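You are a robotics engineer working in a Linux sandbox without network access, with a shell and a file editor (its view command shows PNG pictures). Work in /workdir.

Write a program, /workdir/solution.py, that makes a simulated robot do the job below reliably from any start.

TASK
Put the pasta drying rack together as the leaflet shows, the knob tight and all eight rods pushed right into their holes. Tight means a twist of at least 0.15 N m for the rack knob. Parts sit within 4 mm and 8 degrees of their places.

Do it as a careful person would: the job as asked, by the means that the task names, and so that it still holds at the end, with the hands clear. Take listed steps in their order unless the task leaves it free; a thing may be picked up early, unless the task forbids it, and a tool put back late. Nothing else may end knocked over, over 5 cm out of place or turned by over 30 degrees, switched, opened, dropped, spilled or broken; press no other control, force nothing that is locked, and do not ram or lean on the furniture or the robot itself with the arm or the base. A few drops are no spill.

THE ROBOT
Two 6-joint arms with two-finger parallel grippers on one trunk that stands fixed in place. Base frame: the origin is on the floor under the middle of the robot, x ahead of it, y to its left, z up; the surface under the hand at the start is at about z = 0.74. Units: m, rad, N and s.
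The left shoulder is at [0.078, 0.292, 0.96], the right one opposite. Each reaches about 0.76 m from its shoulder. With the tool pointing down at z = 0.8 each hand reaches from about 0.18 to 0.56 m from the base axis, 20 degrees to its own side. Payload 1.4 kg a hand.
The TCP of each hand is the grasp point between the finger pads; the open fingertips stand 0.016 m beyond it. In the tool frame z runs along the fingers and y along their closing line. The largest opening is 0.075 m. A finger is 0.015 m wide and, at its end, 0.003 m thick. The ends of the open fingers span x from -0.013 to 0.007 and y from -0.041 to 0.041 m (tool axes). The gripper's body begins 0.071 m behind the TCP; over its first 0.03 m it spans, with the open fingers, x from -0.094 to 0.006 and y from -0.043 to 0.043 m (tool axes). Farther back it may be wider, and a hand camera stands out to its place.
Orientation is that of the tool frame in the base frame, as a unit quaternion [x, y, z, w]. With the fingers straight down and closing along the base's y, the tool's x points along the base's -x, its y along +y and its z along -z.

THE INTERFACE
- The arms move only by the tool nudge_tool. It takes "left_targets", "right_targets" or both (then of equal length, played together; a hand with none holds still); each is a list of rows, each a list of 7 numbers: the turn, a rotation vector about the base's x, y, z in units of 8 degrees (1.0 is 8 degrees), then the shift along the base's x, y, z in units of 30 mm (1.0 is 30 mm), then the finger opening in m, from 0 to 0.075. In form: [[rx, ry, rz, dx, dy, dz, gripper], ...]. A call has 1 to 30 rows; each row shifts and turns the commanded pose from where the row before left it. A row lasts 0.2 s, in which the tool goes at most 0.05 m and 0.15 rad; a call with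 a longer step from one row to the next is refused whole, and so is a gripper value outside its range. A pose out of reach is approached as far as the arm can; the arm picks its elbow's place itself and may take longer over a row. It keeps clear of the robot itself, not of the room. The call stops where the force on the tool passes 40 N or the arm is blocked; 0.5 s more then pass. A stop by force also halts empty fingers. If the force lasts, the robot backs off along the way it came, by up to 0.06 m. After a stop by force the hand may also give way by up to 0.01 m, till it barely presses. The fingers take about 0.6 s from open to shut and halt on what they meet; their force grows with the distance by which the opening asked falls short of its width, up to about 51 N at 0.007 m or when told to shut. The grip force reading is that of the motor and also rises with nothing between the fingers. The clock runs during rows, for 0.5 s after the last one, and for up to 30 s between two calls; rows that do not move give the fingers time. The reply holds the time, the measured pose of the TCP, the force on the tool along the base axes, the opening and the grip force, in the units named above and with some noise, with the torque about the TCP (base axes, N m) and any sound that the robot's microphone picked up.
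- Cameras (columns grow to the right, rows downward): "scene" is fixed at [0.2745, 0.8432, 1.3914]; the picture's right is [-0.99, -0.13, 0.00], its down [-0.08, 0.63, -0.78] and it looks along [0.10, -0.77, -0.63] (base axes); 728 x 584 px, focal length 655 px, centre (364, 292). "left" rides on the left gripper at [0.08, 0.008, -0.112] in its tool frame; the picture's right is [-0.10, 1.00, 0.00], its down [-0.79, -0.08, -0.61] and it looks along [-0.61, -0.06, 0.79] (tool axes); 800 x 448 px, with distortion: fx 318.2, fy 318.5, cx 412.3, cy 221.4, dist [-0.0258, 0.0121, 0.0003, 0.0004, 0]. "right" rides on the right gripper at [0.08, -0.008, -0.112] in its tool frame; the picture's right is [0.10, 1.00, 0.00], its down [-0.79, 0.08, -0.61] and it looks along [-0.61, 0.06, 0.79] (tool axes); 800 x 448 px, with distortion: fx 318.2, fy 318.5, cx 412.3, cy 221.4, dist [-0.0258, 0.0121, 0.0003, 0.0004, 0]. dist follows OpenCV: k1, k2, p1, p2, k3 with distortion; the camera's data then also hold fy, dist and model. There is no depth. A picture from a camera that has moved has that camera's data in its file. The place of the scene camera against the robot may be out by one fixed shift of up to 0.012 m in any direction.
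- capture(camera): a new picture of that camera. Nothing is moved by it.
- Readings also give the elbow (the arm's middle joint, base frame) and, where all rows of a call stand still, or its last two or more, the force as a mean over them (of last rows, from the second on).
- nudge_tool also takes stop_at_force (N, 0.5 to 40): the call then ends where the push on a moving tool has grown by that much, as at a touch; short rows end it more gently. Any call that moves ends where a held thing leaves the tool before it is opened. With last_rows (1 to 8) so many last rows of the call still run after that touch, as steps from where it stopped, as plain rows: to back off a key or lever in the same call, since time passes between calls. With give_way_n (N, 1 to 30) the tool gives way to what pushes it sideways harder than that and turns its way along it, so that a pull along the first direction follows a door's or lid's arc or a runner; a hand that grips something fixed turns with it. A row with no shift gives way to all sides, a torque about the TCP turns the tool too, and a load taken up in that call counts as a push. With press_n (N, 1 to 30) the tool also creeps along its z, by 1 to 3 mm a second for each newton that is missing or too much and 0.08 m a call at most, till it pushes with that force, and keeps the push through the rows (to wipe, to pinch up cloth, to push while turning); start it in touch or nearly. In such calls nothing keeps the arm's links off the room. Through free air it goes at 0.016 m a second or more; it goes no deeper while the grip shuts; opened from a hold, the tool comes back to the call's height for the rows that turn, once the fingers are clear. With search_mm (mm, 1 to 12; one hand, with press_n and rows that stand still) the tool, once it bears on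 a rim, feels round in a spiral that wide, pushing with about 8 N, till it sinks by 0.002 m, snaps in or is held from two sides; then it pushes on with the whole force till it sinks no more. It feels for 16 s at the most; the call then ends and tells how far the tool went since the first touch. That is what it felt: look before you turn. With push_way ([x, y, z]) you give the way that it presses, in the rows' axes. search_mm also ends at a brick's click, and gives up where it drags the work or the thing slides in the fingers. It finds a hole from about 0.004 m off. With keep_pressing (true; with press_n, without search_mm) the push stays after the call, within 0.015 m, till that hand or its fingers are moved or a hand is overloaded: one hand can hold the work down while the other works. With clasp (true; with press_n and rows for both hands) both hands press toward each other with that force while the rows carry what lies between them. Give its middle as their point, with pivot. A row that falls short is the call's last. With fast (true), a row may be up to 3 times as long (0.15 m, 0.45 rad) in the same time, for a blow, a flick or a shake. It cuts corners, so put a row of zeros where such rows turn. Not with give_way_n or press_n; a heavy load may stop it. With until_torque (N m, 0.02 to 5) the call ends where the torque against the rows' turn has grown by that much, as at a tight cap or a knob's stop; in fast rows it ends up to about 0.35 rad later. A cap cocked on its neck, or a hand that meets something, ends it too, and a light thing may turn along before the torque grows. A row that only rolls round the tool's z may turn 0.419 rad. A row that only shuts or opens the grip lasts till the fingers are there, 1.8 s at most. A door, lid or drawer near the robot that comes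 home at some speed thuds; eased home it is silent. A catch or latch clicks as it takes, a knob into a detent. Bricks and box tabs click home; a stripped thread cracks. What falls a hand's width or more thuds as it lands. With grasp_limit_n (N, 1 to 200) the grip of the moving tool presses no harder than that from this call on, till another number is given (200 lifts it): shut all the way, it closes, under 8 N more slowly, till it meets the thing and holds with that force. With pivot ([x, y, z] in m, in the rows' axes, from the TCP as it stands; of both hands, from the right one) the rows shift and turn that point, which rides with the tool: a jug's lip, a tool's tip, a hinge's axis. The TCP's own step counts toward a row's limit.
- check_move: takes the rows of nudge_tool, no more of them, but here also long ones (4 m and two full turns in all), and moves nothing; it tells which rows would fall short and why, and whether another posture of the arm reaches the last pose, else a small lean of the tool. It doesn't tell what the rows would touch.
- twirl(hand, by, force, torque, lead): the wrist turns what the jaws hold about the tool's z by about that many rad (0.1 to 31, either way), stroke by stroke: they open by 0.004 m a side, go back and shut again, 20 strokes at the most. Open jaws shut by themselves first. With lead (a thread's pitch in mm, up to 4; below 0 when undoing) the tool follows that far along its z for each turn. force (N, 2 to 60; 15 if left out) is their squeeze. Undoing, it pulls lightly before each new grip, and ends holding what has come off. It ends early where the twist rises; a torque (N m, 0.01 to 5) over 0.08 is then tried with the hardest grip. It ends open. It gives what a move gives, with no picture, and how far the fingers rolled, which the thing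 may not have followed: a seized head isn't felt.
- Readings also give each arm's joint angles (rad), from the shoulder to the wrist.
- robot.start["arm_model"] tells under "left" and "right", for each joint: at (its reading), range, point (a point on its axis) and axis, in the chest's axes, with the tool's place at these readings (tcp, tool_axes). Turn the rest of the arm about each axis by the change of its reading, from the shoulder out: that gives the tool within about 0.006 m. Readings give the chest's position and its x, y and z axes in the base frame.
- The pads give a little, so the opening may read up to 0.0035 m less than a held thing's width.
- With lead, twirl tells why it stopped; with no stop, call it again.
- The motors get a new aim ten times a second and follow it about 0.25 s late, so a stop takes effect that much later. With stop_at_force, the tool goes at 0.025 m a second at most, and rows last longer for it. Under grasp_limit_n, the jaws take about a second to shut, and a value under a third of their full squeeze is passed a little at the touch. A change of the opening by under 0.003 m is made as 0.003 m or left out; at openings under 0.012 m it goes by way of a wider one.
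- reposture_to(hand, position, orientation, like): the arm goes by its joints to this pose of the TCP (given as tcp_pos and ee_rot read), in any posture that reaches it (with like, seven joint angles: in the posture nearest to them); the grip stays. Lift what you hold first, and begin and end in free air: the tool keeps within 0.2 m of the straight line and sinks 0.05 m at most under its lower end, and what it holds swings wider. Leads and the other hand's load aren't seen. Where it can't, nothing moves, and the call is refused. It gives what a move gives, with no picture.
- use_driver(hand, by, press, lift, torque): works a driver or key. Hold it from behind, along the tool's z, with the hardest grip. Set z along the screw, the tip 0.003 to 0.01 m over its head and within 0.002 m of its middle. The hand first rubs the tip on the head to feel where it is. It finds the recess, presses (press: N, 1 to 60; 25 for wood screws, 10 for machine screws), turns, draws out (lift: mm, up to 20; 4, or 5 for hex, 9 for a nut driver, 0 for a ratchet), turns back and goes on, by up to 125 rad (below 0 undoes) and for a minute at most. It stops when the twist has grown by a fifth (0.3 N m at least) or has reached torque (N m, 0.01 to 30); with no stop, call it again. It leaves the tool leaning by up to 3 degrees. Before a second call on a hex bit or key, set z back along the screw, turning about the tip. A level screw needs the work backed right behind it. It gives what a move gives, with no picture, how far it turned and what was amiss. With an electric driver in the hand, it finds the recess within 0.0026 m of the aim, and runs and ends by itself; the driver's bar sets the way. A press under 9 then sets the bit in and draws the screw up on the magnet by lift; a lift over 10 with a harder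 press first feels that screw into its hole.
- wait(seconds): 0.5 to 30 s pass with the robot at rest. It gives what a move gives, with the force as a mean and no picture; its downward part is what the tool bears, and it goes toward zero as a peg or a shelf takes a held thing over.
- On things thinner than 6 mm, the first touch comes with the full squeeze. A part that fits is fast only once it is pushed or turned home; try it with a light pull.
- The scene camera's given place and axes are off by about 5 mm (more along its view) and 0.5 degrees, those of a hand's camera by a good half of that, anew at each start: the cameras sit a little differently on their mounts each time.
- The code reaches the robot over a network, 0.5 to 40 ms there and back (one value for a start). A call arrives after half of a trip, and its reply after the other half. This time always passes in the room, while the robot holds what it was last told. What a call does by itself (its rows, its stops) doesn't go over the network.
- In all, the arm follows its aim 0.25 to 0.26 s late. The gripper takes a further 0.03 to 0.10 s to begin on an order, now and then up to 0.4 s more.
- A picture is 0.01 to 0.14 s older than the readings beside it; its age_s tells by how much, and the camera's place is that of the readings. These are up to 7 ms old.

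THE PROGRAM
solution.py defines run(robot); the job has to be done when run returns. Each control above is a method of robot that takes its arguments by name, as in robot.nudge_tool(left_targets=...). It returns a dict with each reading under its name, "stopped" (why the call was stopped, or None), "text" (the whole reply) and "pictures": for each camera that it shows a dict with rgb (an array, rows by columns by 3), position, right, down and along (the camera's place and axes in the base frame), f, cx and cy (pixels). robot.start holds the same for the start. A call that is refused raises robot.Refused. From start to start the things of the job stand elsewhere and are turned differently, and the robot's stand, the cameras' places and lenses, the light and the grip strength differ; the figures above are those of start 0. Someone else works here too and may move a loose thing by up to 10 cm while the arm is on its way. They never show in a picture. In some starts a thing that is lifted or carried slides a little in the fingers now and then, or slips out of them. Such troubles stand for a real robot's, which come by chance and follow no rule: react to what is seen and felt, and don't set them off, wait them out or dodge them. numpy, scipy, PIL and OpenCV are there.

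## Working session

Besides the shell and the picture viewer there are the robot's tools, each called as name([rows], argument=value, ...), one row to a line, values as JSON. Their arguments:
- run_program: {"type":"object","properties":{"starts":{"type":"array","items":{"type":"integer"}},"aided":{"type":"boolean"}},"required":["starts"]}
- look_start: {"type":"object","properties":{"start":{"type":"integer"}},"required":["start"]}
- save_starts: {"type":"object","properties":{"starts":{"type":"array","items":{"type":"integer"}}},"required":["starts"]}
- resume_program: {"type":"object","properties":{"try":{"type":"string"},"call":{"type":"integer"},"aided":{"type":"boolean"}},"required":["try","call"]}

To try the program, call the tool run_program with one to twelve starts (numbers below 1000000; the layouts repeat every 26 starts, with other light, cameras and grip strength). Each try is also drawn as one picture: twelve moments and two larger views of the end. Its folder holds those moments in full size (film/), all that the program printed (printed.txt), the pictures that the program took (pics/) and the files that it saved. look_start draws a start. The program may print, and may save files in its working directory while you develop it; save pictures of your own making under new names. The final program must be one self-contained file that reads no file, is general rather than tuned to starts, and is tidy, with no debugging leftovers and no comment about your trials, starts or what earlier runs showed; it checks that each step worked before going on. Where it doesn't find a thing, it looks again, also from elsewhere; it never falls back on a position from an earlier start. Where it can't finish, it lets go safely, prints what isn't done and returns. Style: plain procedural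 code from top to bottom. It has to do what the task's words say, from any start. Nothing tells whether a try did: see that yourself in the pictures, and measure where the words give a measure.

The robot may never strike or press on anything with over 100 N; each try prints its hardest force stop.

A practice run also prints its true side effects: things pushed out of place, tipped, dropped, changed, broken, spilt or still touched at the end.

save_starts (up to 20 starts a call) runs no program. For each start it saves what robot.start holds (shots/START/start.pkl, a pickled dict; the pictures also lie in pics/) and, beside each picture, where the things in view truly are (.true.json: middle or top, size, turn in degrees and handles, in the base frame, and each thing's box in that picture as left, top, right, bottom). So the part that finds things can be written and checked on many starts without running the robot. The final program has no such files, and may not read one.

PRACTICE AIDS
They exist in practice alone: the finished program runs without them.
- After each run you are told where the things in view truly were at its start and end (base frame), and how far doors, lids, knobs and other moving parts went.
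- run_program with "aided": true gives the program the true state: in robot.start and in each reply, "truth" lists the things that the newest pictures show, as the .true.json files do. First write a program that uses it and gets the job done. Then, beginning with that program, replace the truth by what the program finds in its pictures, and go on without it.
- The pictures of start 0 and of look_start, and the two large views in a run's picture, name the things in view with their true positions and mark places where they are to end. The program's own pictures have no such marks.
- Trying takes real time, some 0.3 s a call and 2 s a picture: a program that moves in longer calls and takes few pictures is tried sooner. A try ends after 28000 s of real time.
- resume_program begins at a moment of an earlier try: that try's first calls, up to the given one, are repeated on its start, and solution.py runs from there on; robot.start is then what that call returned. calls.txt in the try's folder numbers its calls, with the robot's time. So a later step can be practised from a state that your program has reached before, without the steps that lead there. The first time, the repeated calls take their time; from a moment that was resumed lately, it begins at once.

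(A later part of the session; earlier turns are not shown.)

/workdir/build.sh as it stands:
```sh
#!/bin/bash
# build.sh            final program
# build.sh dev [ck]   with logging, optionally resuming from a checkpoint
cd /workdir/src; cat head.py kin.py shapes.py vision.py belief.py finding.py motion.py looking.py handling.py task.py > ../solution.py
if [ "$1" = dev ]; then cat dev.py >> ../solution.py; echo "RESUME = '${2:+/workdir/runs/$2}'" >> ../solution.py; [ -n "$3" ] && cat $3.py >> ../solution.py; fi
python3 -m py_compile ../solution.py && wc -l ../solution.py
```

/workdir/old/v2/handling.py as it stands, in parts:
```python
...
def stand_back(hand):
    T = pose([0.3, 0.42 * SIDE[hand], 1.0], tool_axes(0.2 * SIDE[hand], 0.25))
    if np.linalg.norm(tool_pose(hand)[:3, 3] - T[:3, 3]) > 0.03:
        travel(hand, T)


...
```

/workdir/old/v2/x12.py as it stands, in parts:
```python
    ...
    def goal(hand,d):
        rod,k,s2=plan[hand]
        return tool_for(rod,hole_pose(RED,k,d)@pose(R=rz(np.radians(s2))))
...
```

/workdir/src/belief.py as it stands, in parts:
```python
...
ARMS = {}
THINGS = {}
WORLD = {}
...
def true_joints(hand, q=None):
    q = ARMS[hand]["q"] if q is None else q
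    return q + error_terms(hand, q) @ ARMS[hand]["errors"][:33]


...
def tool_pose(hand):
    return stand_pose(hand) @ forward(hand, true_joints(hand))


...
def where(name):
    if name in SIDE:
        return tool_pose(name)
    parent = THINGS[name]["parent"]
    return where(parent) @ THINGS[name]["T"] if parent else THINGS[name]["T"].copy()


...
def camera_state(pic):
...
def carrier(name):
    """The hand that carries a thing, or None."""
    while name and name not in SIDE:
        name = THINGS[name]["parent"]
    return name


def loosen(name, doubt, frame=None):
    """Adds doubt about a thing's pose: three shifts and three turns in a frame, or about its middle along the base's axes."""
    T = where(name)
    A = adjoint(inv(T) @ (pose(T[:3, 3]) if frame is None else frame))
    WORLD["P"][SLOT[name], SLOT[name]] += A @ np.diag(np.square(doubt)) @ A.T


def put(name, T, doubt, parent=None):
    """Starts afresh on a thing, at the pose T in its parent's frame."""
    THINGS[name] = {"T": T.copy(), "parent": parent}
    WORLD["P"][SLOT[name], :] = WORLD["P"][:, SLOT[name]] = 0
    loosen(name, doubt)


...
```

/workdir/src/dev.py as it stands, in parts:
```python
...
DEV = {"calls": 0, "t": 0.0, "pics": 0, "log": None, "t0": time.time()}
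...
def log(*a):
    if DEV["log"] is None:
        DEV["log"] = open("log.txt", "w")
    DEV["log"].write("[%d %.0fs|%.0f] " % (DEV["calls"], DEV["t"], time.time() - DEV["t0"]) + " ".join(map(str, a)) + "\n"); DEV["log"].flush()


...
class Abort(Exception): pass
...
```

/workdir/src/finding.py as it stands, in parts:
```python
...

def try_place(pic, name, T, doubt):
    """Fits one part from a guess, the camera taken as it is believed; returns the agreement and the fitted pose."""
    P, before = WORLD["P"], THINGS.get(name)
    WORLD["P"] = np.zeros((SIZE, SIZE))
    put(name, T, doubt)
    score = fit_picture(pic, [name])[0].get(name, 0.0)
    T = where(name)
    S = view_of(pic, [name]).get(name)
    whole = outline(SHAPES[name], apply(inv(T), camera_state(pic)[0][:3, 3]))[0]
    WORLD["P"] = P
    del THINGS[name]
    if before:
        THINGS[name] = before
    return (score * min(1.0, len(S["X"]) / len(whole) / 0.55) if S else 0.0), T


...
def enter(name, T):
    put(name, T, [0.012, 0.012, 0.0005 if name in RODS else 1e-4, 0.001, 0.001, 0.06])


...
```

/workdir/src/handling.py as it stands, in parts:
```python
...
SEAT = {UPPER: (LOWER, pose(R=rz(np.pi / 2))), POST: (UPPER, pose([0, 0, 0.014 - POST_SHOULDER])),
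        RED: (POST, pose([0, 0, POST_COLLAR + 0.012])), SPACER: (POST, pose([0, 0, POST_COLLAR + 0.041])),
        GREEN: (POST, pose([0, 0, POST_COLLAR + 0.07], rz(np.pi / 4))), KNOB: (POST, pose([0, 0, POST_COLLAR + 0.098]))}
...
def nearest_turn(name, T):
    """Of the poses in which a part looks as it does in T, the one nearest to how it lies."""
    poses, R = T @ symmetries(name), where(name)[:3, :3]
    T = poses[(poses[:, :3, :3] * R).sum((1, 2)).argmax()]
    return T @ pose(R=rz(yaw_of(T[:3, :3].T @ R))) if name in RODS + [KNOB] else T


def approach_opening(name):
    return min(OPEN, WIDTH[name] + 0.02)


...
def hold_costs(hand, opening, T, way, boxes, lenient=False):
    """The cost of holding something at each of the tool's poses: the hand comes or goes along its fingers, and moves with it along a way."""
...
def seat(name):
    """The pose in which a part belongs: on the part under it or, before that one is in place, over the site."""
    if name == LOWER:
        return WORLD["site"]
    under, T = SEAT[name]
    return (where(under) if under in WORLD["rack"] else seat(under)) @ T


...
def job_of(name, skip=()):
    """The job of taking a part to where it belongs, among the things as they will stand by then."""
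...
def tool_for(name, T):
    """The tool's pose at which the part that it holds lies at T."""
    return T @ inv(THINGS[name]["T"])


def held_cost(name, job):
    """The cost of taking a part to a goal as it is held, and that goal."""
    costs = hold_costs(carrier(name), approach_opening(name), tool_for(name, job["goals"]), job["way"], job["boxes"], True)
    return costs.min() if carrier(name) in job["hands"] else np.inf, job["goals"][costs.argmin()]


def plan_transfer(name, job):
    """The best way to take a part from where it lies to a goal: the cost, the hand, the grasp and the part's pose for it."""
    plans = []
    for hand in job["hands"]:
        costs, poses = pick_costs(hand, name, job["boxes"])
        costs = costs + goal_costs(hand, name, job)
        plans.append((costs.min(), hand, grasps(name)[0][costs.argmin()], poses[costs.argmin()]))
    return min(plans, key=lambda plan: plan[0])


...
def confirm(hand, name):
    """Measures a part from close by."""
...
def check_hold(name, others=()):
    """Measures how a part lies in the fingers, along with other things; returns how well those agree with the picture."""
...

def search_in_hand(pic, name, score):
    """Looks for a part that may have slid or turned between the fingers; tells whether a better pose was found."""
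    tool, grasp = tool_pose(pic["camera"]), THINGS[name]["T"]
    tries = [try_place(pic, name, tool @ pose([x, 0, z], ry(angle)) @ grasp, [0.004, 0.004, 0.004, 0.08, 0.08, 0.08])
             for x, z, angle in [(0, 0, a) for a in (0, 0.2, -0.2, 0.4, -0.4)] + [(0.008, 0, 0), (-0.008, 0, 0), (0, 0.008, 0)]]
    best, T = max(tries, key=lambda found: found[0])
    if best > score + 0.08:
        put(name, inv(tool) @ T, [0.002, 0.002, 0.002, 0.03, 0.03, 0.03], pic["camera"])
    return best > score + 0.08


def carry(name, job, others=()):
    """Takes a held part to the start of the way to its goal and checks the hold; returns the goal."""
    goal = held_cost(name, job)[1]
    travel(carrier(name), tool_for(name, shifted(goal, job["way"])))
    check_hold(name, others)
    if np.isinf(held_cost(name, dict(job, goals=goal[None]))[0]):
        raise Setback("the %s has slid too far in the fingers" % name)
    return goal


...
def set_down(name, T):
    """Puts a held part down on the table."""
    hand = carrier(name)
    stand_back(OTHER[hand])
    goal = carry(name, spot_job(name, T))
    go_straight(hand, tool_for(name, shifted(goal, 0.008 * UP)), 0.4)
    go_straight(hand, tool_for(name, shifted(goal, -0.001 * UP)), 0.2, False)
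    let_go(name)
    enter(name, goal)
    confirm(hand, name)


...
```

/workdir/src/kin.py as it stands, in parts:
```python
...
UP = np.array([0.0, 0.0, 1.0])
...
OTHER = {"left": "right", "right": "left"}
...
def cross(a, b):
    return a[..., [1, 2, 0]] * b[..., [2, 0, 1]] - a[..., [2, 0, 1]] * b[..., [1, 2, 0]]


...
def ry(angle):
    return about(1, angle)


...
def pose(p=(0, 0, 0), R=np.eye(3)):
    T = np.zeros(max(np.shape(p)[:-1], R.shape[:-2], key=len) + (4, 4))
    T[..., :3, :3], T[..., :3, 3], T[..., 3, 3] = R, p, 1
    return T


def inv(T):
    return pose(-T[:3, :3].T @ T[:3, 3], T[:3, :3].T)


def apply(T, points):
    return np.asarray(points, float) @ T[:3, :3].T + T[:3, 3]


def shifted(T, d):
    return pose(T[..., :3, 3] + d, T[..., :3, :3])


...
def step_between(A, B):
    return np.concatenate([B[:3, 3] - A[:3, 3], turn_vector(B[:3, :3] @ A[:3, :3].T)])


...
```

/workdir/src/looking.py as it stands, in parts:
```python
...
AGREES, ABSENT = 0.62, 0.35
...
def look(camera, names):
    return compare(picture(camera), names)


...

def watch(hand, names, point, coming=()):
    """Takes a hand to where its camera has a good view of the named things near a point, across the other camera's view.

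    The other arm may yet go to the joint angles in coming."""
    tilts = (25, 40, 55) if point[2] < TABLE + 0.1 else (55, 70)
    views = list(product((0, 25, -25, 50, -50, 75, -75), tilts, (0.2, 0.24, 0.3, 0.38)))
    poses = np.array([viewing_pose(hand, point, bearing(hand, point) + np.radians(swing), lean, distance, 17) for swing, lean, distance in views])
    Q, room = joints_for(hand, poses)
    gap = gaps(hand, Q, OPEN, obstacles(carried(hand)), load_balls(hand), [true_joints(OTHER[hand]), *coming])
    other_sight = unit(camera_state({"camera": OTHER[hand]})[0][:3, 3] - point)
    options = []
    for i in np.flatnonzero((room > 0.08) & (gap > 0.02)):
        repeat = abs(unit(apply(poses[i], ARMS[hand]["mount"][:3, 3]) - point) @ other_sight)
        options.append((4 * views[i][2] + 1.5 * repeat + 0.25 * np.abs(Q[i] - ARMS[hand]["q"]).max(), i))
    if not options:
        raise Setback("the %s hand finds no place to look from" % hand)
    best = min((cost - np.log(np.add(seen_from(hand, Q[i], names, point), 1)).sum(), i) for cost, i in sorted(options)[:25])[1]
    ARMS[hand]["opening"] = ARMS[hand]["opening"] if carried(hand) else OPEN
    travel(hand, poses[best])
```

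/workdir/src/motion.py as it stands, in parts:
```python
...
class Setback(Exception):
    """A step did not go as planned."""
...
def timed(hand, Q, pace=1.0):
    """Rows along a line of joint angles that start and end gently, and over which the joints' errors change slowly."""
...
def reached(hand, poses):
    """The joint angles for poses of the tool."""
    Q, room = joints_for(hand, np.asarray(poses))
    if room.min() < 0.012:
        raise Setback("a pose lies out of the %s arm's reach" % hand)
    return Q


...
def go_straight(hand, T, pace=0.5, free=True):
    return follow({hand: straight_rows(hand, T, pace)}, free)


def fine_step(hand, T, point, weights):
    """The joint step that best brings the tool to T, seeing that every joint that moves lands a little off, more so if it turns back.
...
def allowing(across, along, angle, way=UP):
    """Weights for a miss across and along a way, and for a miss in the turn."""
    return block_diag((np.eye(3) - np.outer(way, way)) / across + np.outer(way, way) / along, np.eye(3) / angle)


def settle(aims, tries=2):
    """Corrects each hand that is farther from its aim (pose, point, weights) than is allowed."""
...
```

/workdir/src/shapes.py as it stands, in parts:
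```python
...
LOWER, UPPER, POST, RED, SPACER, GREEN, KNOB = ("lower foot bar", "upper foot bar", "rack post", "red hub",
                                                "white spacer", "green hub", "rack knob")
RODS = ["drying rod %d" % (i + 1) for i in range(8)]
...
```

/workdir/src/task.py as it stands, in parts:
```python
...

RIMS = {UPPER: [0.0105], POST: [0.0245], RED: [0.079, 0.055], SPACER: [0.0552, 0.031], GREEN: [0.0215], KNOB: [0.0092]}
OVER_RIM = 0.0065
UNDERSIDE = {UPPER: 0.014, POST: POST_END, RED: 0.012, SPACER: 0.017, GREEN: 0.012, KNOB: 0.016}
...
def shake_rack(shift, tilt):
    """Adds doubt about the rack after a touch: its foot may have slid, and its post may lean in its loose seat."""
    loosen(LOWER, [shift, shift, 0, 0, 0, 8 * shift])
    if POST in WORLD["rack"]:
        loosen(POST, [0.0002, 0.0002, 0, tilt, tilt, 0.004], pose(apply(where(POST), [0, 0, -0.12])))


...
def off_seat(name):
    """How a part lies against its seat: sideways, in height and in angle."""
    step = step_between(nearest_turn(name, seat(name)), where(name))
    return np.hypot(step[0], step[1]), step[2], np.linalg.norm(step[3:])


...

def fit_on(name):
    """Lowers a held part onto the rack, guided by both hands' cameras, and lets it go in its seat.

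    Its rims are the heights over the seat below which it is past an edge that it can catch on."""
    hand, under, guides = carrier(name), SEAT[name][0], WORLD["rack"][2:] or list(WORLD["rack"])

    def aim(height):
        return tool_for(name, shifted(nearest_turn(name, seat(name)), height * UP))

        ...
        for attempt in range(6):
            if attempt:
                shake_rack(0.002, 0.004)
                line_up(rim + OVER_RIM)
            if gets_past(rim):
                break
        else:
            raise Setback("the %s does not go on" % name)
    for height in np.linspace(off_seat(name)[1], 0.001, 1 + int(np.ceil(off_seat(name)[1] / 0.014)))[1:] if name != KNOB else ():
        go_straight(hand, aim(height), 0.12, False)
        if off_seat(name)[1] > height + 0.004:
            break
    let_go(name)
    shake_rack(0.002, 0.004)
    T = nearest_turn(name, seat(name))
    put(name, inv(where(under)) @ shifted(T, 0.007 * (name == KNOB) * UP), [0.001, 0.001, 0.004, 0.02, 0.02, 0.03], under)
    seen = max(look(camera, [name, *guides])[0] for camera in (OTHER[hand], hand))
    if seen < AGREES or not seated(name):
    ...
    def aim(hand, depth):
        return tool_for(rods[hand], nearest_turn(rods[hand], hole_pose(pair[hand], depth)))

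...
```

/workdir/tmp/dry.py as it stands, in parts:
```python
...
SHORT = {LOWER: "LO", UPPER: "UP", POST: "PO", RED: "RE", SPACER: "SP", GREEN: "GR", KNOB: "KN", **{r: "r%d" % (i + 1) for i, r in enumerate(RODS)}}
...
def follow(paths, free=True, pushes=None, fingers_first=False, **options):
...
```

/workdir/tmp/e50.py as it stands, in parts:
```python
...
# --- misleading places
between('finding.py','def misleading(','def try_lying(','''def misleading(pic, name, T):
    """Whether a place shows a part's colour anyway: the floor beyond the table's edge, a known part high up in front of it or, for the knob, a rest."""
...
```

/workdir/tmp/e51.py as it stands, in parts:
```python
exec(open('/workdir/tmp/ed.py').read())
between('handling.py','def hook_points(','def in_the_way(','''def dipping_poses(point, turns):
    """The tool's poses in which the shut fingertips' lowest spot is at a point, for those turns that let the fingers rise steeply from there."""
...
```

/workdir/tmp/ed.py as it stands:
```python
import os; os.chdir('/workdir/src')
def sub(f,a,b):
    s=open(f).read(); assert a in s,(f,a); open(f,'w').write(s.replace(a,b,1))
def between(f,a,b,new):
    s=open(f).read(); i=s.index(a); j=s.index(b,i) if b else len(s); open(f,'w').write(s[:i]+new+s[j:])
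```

View /workdir/tmp/a.png

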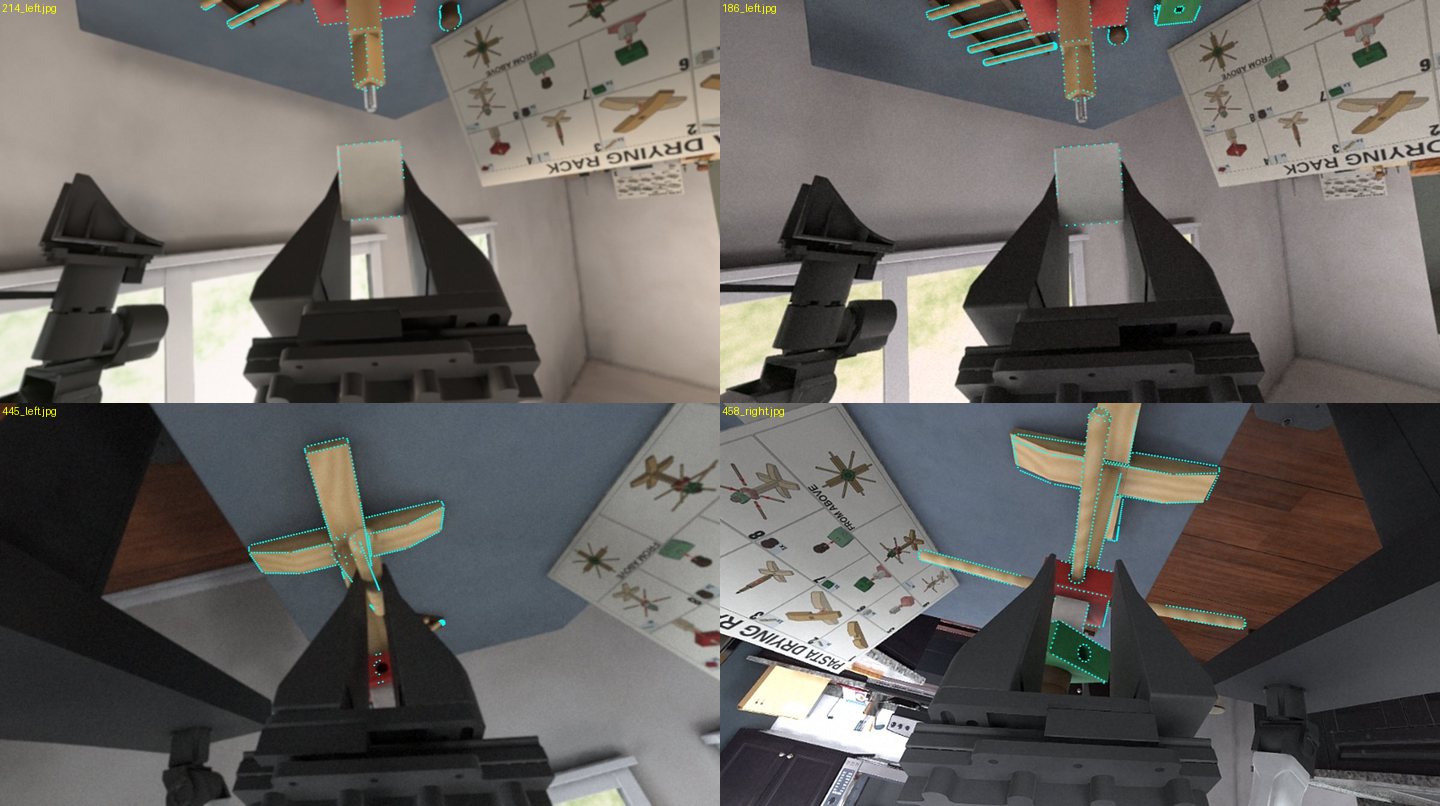

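```bash
cd /workdir/src && cat > ../tmp/e1.py <<'E'
exec(open('/workdir/tmp/ed.py').read())
sub('finding.py','''def try_place(pic, name, T, doubt):''','''def try_place(pic, name, T, doubt, frame=None):''')
sub('finding.py','''    put(name, T, doubt)
    score = fit_picture''','''    put(name, T, np.zeros(6))
    loosen(name, doubt, frame)
    score = fit_picture''')
between('handling.py','def search_in_hand','def carry','''def search_in_hand(pic, name, score):
    """Looks for a part that may have slid or turned between the finger pads; tells whether a clearly better pose was found."""
    tool, options = tool_pose(pic["camera"]), []
    for x, z, angle in [(0, 0, a) for a in (0, 0.15, -0.15, 0.3, -0.3)] + [(0.006, 0, 0), (-0.006, 0, 0), (0, 0.006, 0)]:
        guess = tool @ pose([x, 0, z], ry(angle)) @ THINGS[name]["T"]
        agreed, T = try_place(pic, name, guess, [0.004, 0.0004, 0.004, 0.004, 0.07, 0.004], tool)
        options.append((agreed - 0.4 * np.linalg.norm(step_between(where(name), T)[3:]), T))
    best, T = max(options, key=lambda option: option[0])
    found = best > max(score + 0.12, AGREES)
    if found:
        THINGS[name]["T"] = inv(tool) @ T
        loosen(name, [0.002, 0.0002, 0.002, 0.003, 0.03, 0.003], tool)
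    return found


''')
between('handling.py','def held_cost','def plan_transfer','''def held_cost(name, job):
    """The cost of taking a part to a goal as it is held, and that goal. Where the fingertips would touch down first, it is let go a little early."""
    for early in (0, 0.008) if job["way"][2] > 0.01 else (0,):
        tools = shifted(tool_for(name, job["goals"]), early * UP)
        costs = hold_costs(carrier(name), approach_opening(name), tools, job["way"], job["boxes"], True) + 600 * early
        if np.isfinite(costs).any():
            break
    return costs.min() if carrier(name) in job["hands"] else np.inf, job["goals"][costs.argmin()]


''')
sub('handling.py','''    enter(name, goal)
    confirm(hand, name)''','''    put(name, goal, [0.005, 0.005, 0.0005 if name in RODS else 1e-4, 0.001, 0.001, 0.03])
    confirm(hand, name)''')
sub('looking.py','''def watch(hand, names, point, coming=()):
    """Takes a hand to where its camera has a good view of the named things near a point, across the other camera's view.
''','''def watch(hand, names, point, coming=(), anew=False):
    """Takes a hand to where its camera has a good view of the named things near a point, across the other camera's view or, anew, its own.
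''')
sub('looking.py','''camera_state({"camera": OTHER[hand]})''','''camera_state({"camera": hand if anew else OTHER[hand]})''')
sub('looking.py','''1.5 * repeat +''','''(5 if anew else 1.5) * repeat +''')
sub('task.py','POST: [0.0245]','POST: [0.0245, 0.009]')
between('task.py','def fit_on','    for height in np.linspace(off_seat','''def underside(name):
    """The middle of a held part's lower face, in the tool frame."""
    return apply(THINGS[name]["T"], -UNDERSIDE[name] * np.sign(where(name)[2, 2]) * UP)


def over_seat(name, height):
    """The tool's pose at which a held part is at a height over its seat."""
    return tool_for(name, shifted(nearest_turn(name, seat(name)), height * UP))


def fine_aim(name, height):
    return over_seat(name, height), underside(name), allowing(0.0005, 0.0022, 0.014)


def gets_past(name, rim):
    """Lowers a held part past a rim, and tells whether it got there.

    On the foot, a part that has caught is pressed down lightly with a push that leans to each corner in turn, so that its bevel slides in."""
    hand, on_foot = carrier(name), name in (UPPER, POST)
    step = fine_step(hand, *fine_aim(name, rim - (0.002 if on_foot else 0.005)))[1]
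    follow({hand: timed(hand, true_joints(hand) + [0 * step, step], 0.12)}, False)
    for corner in ((0, 0, 0), (1, 1, 0), (-1, -1, 0), (1, -1, 0), (-1, 1, 0), (0, 0, 0)) if on_foot else ():
        if off_seat(name)[1] > rim - 0.0005:
            way = seat(name)[:3, :3] @ corner
            force = 0.8 * way - 2.5 * UP
            push = np.append(force, np.cross(tool_pose(hand)[:3, :3] @ underside(name), force))
            follow({hand: reached(hand, [shifted(over_seat(name, rim), 0.001 * way)] * 3)}, False, {hand: push})
    return off_seat(name)[1] < rim


def fit_on(name):
    """Lowers a held part onto the rack, guided by both hands' cameras, and lets it go in its seat.

    Its rims are the heights over the seat below which it is past an edge that it can catch on."""
    hand, under, guides = carrier(name), SEAT[name][0], WORLD["rack"][2:] or list(WORLD["rack"])

    def take_view(anew):
        point = seat(name)[:3, 3] + (RIMS[name][0] + OVER_RIM - UNDERSIDE[name]) * UP
        watch(OTHER[hand], [name, GREEN if name == KNOB else under], point, reached(hand, [over_seat(name, 0.0)]), anew)

    def look_twice():
        if max(*look(OTHER[hand], [name, *guides])[1:], *check_hold(name, guides)) < AGREES:
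            raise Setback("the %s is not where it was" % under)

    def line_up(height, views):
        go_straight(hand, over_seat(name, height), 0.2, not ARMS[hand]["push"].any())
        for view in range(views):
            if view:
                take_view(True)
            for _ in range(3):
                look_twice()
                if fine_step(hand, *fine_aim(name, height))[0] < 1.4:
                    break
                settle({hand: fine_aim(name, height)}, 3)

    stand_back(OTHER[hand])
    shake_rack(0.002, 0.003)
    carry(name, job_of(name), guides)
    take_view(False)
    look_twice()
    for rim in RIMS[name]:
        if rim == RIMS[name][0]:
            line_up(rim + OVER_RIM, 1 + (name == POST))
        elif off_seat(name)[1] > rim + OVER_RIM + 0.002:
            go_straight(hand, over_seat(name, rim + OVER_RIM), 0.12, False)
        for attempt in range(6):
            if attempt:
                shake_rack(0.002, 0.004)
                line_up(rim + OVER_RIM, 1 + (name == POST or attempt % 2 == 0))
            if off_seat(name)[1] < rim or gets_past(name, rim):
                break
        else:
            raise Setback("the %s does not go on" % name)
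''')
sub('task.py','go_straight(hand, aim(height), 0.12, False)','go_straight(hand, over_seat(name, height), 0.12, False)')
E
python3 ../tmp/e1.py && sed -n '/^def fit_on/,/^# ----/p' task.py | tail -28; cat ../tmp/dry.py | head -60
```

```text
        if rim == RIMS[name][0]:
            line_up(rim + OVER_RIM, 1 + (name == POST))
        elif off_seat(name)[1] > rim + OVER_RIM + 0.002:
            go_straight(hand, over_seat(name, rim + OVER_RIM), 0.12, False)
        for attempt in range(6):
            if attempt:
                shake_rack(0.002, 0.004)
                line_up(rim + OVER_RIM, 1 + (name == POST or attempt % 2 == 0))
            if off_seat(name)[1] < rim or gets_past(name, rim):
                break
        else:
            raise Setback("the %s does not go on" % name)
    for height in np.linspace(off_seat(name)[1], 0.001, 1 + int(np.ceil(off_seat(name)[1] / 0.014)))[1:] if name != KNOB else ():
        go_straight(hand, over_seat(name, height), 0.12, False)
        if off_seat(name)[1] > height + 0.004:
            break
    let_go(name)
    shake_rack(0.002, 0.004)
    T = nearest_turn(name, seat(name))
    put(name, inv(where(under)) @ shifted(T, 0.007 * (name == KNOB) * UP), [0.001, 0.001, 0.004, 0.02, 0.02, 0.03], under)
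    seen = max(look(camera, [name, *guides])[0] for camera in (OTHER[hand], hand))
    if seen < AGREES or not seated(name):
        forget(name)
        raise Setback("the %s does not sit in its place" % name)
    join_rack(name)


# ---------------------------------------------------------------- the knob
import sys
exec(open('/workdir/tmp/topview.py').read())
exec(compile(open('/workdir/src/task.py').read(),'task','exec'))
SHORT = {LOWER: "LO", UPPER: "UP", POST: "PO", RED: "RE", SPACER: "SP", GREEN: "GR", KNOB: "KN", **{r: "r%d" % (i + 1) for i, r in enumerate(RODS)}}
M={}
def follow(paths, free=True, pushes=None, fingers_first=False, **options):
    for h,Q in paths.items():
        ARMS[h]['q']=readings_for(h,np.asarray(Q)[-1])
        if ARMS[h]['opening']>0: ARMS[h]['width']=ARMS[h]['opening']
    M['rows']+=max(len(Q) for Q in paths.values())+2.5; M['calls']+=1
    stop=None
    if 'until_torque' in options:
        M['strokes']+=1; THINGS[KNOB]['T']=SEAT[KNOB][1].copy(); stop='torque' if M['strokes']>1 and options['until_torque']<.6 else None
    if pushes and all(np.linalg.norm(p)>5 for p in pushes.values()):
        for h in paths:
            r=carried(h)[0]; ARMS[h]['q']=readings_for(h,reached(h,tool_for(r,nearest_turn(r,hole_pose(WORLD['pair'][h],.019)))))
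    return {'stopped':stop,'left_moment':[0,0,.4*bool(stop)],'right_moment':[0,0,.4*bool(stop)]}
def play(aims,**o):
    for h in aims: ARMS[h]['width']=ARMS[h]['opening']
def pull_on(h): return np.zeros(6)
def grip(h,o):
    ARMS[h]['opening']=o; M['rows']+=6; M['calls']+=1
    ARMS[h]['width']=o or WIDTH[min(known(),key=lambda n:box_distance(tool_pose(h)[:3,3],part_boxes(n,where(n))))]-.001
def picture(c): M['pics']+=1; return {'camera':c}
def compare(pic,names,others=3): return [1.0]*len(names)
def take_stock(pic): pass
def search_missing(*a): pass
def relocate_rack(*a): return True
def survey(): pass
def seen_from(hand,q,names,point): return [1]*len(names)
def traced(f,fmt):
    def g(*a,**k):
        r=f(*a,**k); M['log'].append(fmt(r,*a)); return r
    return g
_draw=draw_in
def draw_in(name,hand,G,pinch,way):
    T=where(name); R=(T@G)[:3,:3]; _draw(name,hand,G,pinch,way); sink=way[2]; way=way*[1,1,0]
    c=(T@G@pose([0,0,.015]))[:3,3]*[1,1,0]; d=T[:3,3]*[1,1,0]-c
    for i in range(20):
        c2=c+way/20; a=0
        if not pinch and np.linalg.norm(d)>.005: a=np.cross(d,-way/20)[2]/(d@d+(.07 if name in(LOWER,UPPER) else .022)**2)
        T=swung(shifted(T,way/20),c2,a); d=rz(a)@d; c=c2
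    enter(name,T); M['log'].append('DRAW(%s,%s,%s,lean%.0f,tilt%.0f,%.0f)'%(SHORT[name],hand[0],'pinch%.0f'%(1e3*np.linalg.norm(G[:2,3])) if pinch else 'hole' if sink else 'hook',np.degrees(np.arccos(-R[2,2])),np.degrees(np.arcsin(R[2,1])),1e3*np.linalg.norm(way)))
_pick=pick
def pick(name,job):
    c=plan_transfer(name,job); _pick(name,job); M['log'].append('%s%s%.1f'%(SHORT[name],c[1][0],c[0]))
set_down=traced(set_down,lambda r,n,T:'>')
turn_rack=traced(turn_rack,lambda r,a:'turn%.0f'%np.degrees(a))
push_pair=traced(push_pair,lambda r:'=')
tighten=traced(tighten,lambda r:'T')
_lay=lay_lower_bar
def lay_lower_bar(): _lay(); M['im']=top(M['title'])
_print=print
def print(*a): M['log'].append('['+' '.join(map(str,a))+']')
class Refused(Exception): pass
def dry(s,seed):
    load_layout(s,seed); WORLD['robot'].Refused=Refused
    M.update(rows=0,calls=0,pics=0,strokes=0,log=[],title=str(s),im=None); t0=time.time()
    work(WORLD['robot'])
    _print(s,seed,'site',WORLD['site'][:2,3],'%.0fs sim%.0f calls%d pics%d'%(time.time()-t0,M['rows']*.2,M['calls'],M['pics']),' '.join(M['log']).replace('[The rack is together, its knob tight and its eight rods home.]','OK'),flush=True)
```

```bash
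cd /workdir && cat > src/x5.py <<'E'

X5 = {"n": 0, "off": np.zeros(3)}
class Again(Exception): pass
_let_go, _over_seat, _fit_on, _gets_past = let_go, over_seat, fit_on, gets_past
def over_seat(name, height): return shifted(_over_seat(name, height), X5["off"] * (name == POST))
def gets_past(name, rim):
    c = DEV["calls"]; r = _gets_past(name, rim); log("PAST", SHORT[name], X5["n"], (X5["off"] * 1e3).round(1), rim, r, DEV["calls"] - c, "calls"); return r
def let_go(name, parent=None):
    if name == POST and "UPPER" and UPPER in WORLD["rack"] and off_seat(POST)[0] < 0.02 and X5["n"] < 3:
        log("DOWN", round(1e3 * off_seat(POST)[1], 1)); raise Again()
    _let_go(name, parent)
def fit_on(name):
    try: _fit_on(name)
    except Again:
        hand = carrier(name); go_straight(hand, _over_seat(name, 0.045), 0.2, False)
        X5["n"] += 1; a = np.random.uniform(0, 6.28); X5["off"] = (0.0008 + 0.0004 * X5["n"]) * np.array([np.cos(a), np.sin(a), 0]) * (X5["n"] < 3)
        shake_rack(0.004, 0.003)
    if POST in WORLD["rack"]: raise Abort()
E
./build.sh dev "" x5 && OMP_NUM_THREADS=1 python3 tmp/dry.py n 6 19 | cut -c1-600
```

```text
2814 ../solution.py
6 None site [ 0.41 -0.  ] 9s sim522 calls263 pics160 UPr0.1 > LOl0.3 > UPr0.2 POl0.4 REr1.1 SPl0.2 GRl0.4 KNr0.1 T turn45 r1l0.2 r5r0.2 = turn90 r2l0.3 r6r0.2 = turn45 r3l0.4 r7r0.3 = turn90 r4l0.7 r8r0.3 = OK
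19 None site [ 0.41 -0.  ] 10s sim555 calls275 pics166 DRAW(SP,r,hole,lean58,tilt-52,100) DRAW(GR,r,hook,lean50,tilt23,100) LOr0.3 > UPr0.3 POl1.4 > POl1.0 REr0.3 SPr0.3 GRr0.4 KNr0.2 T turn45 r1l0.2 r5r0.2 = turn90 r2l0.2 r6r0.2 = turn45 r3l0.3 r7r0.3 = turn90 r4l0.3 r8r0.4 = OK
```

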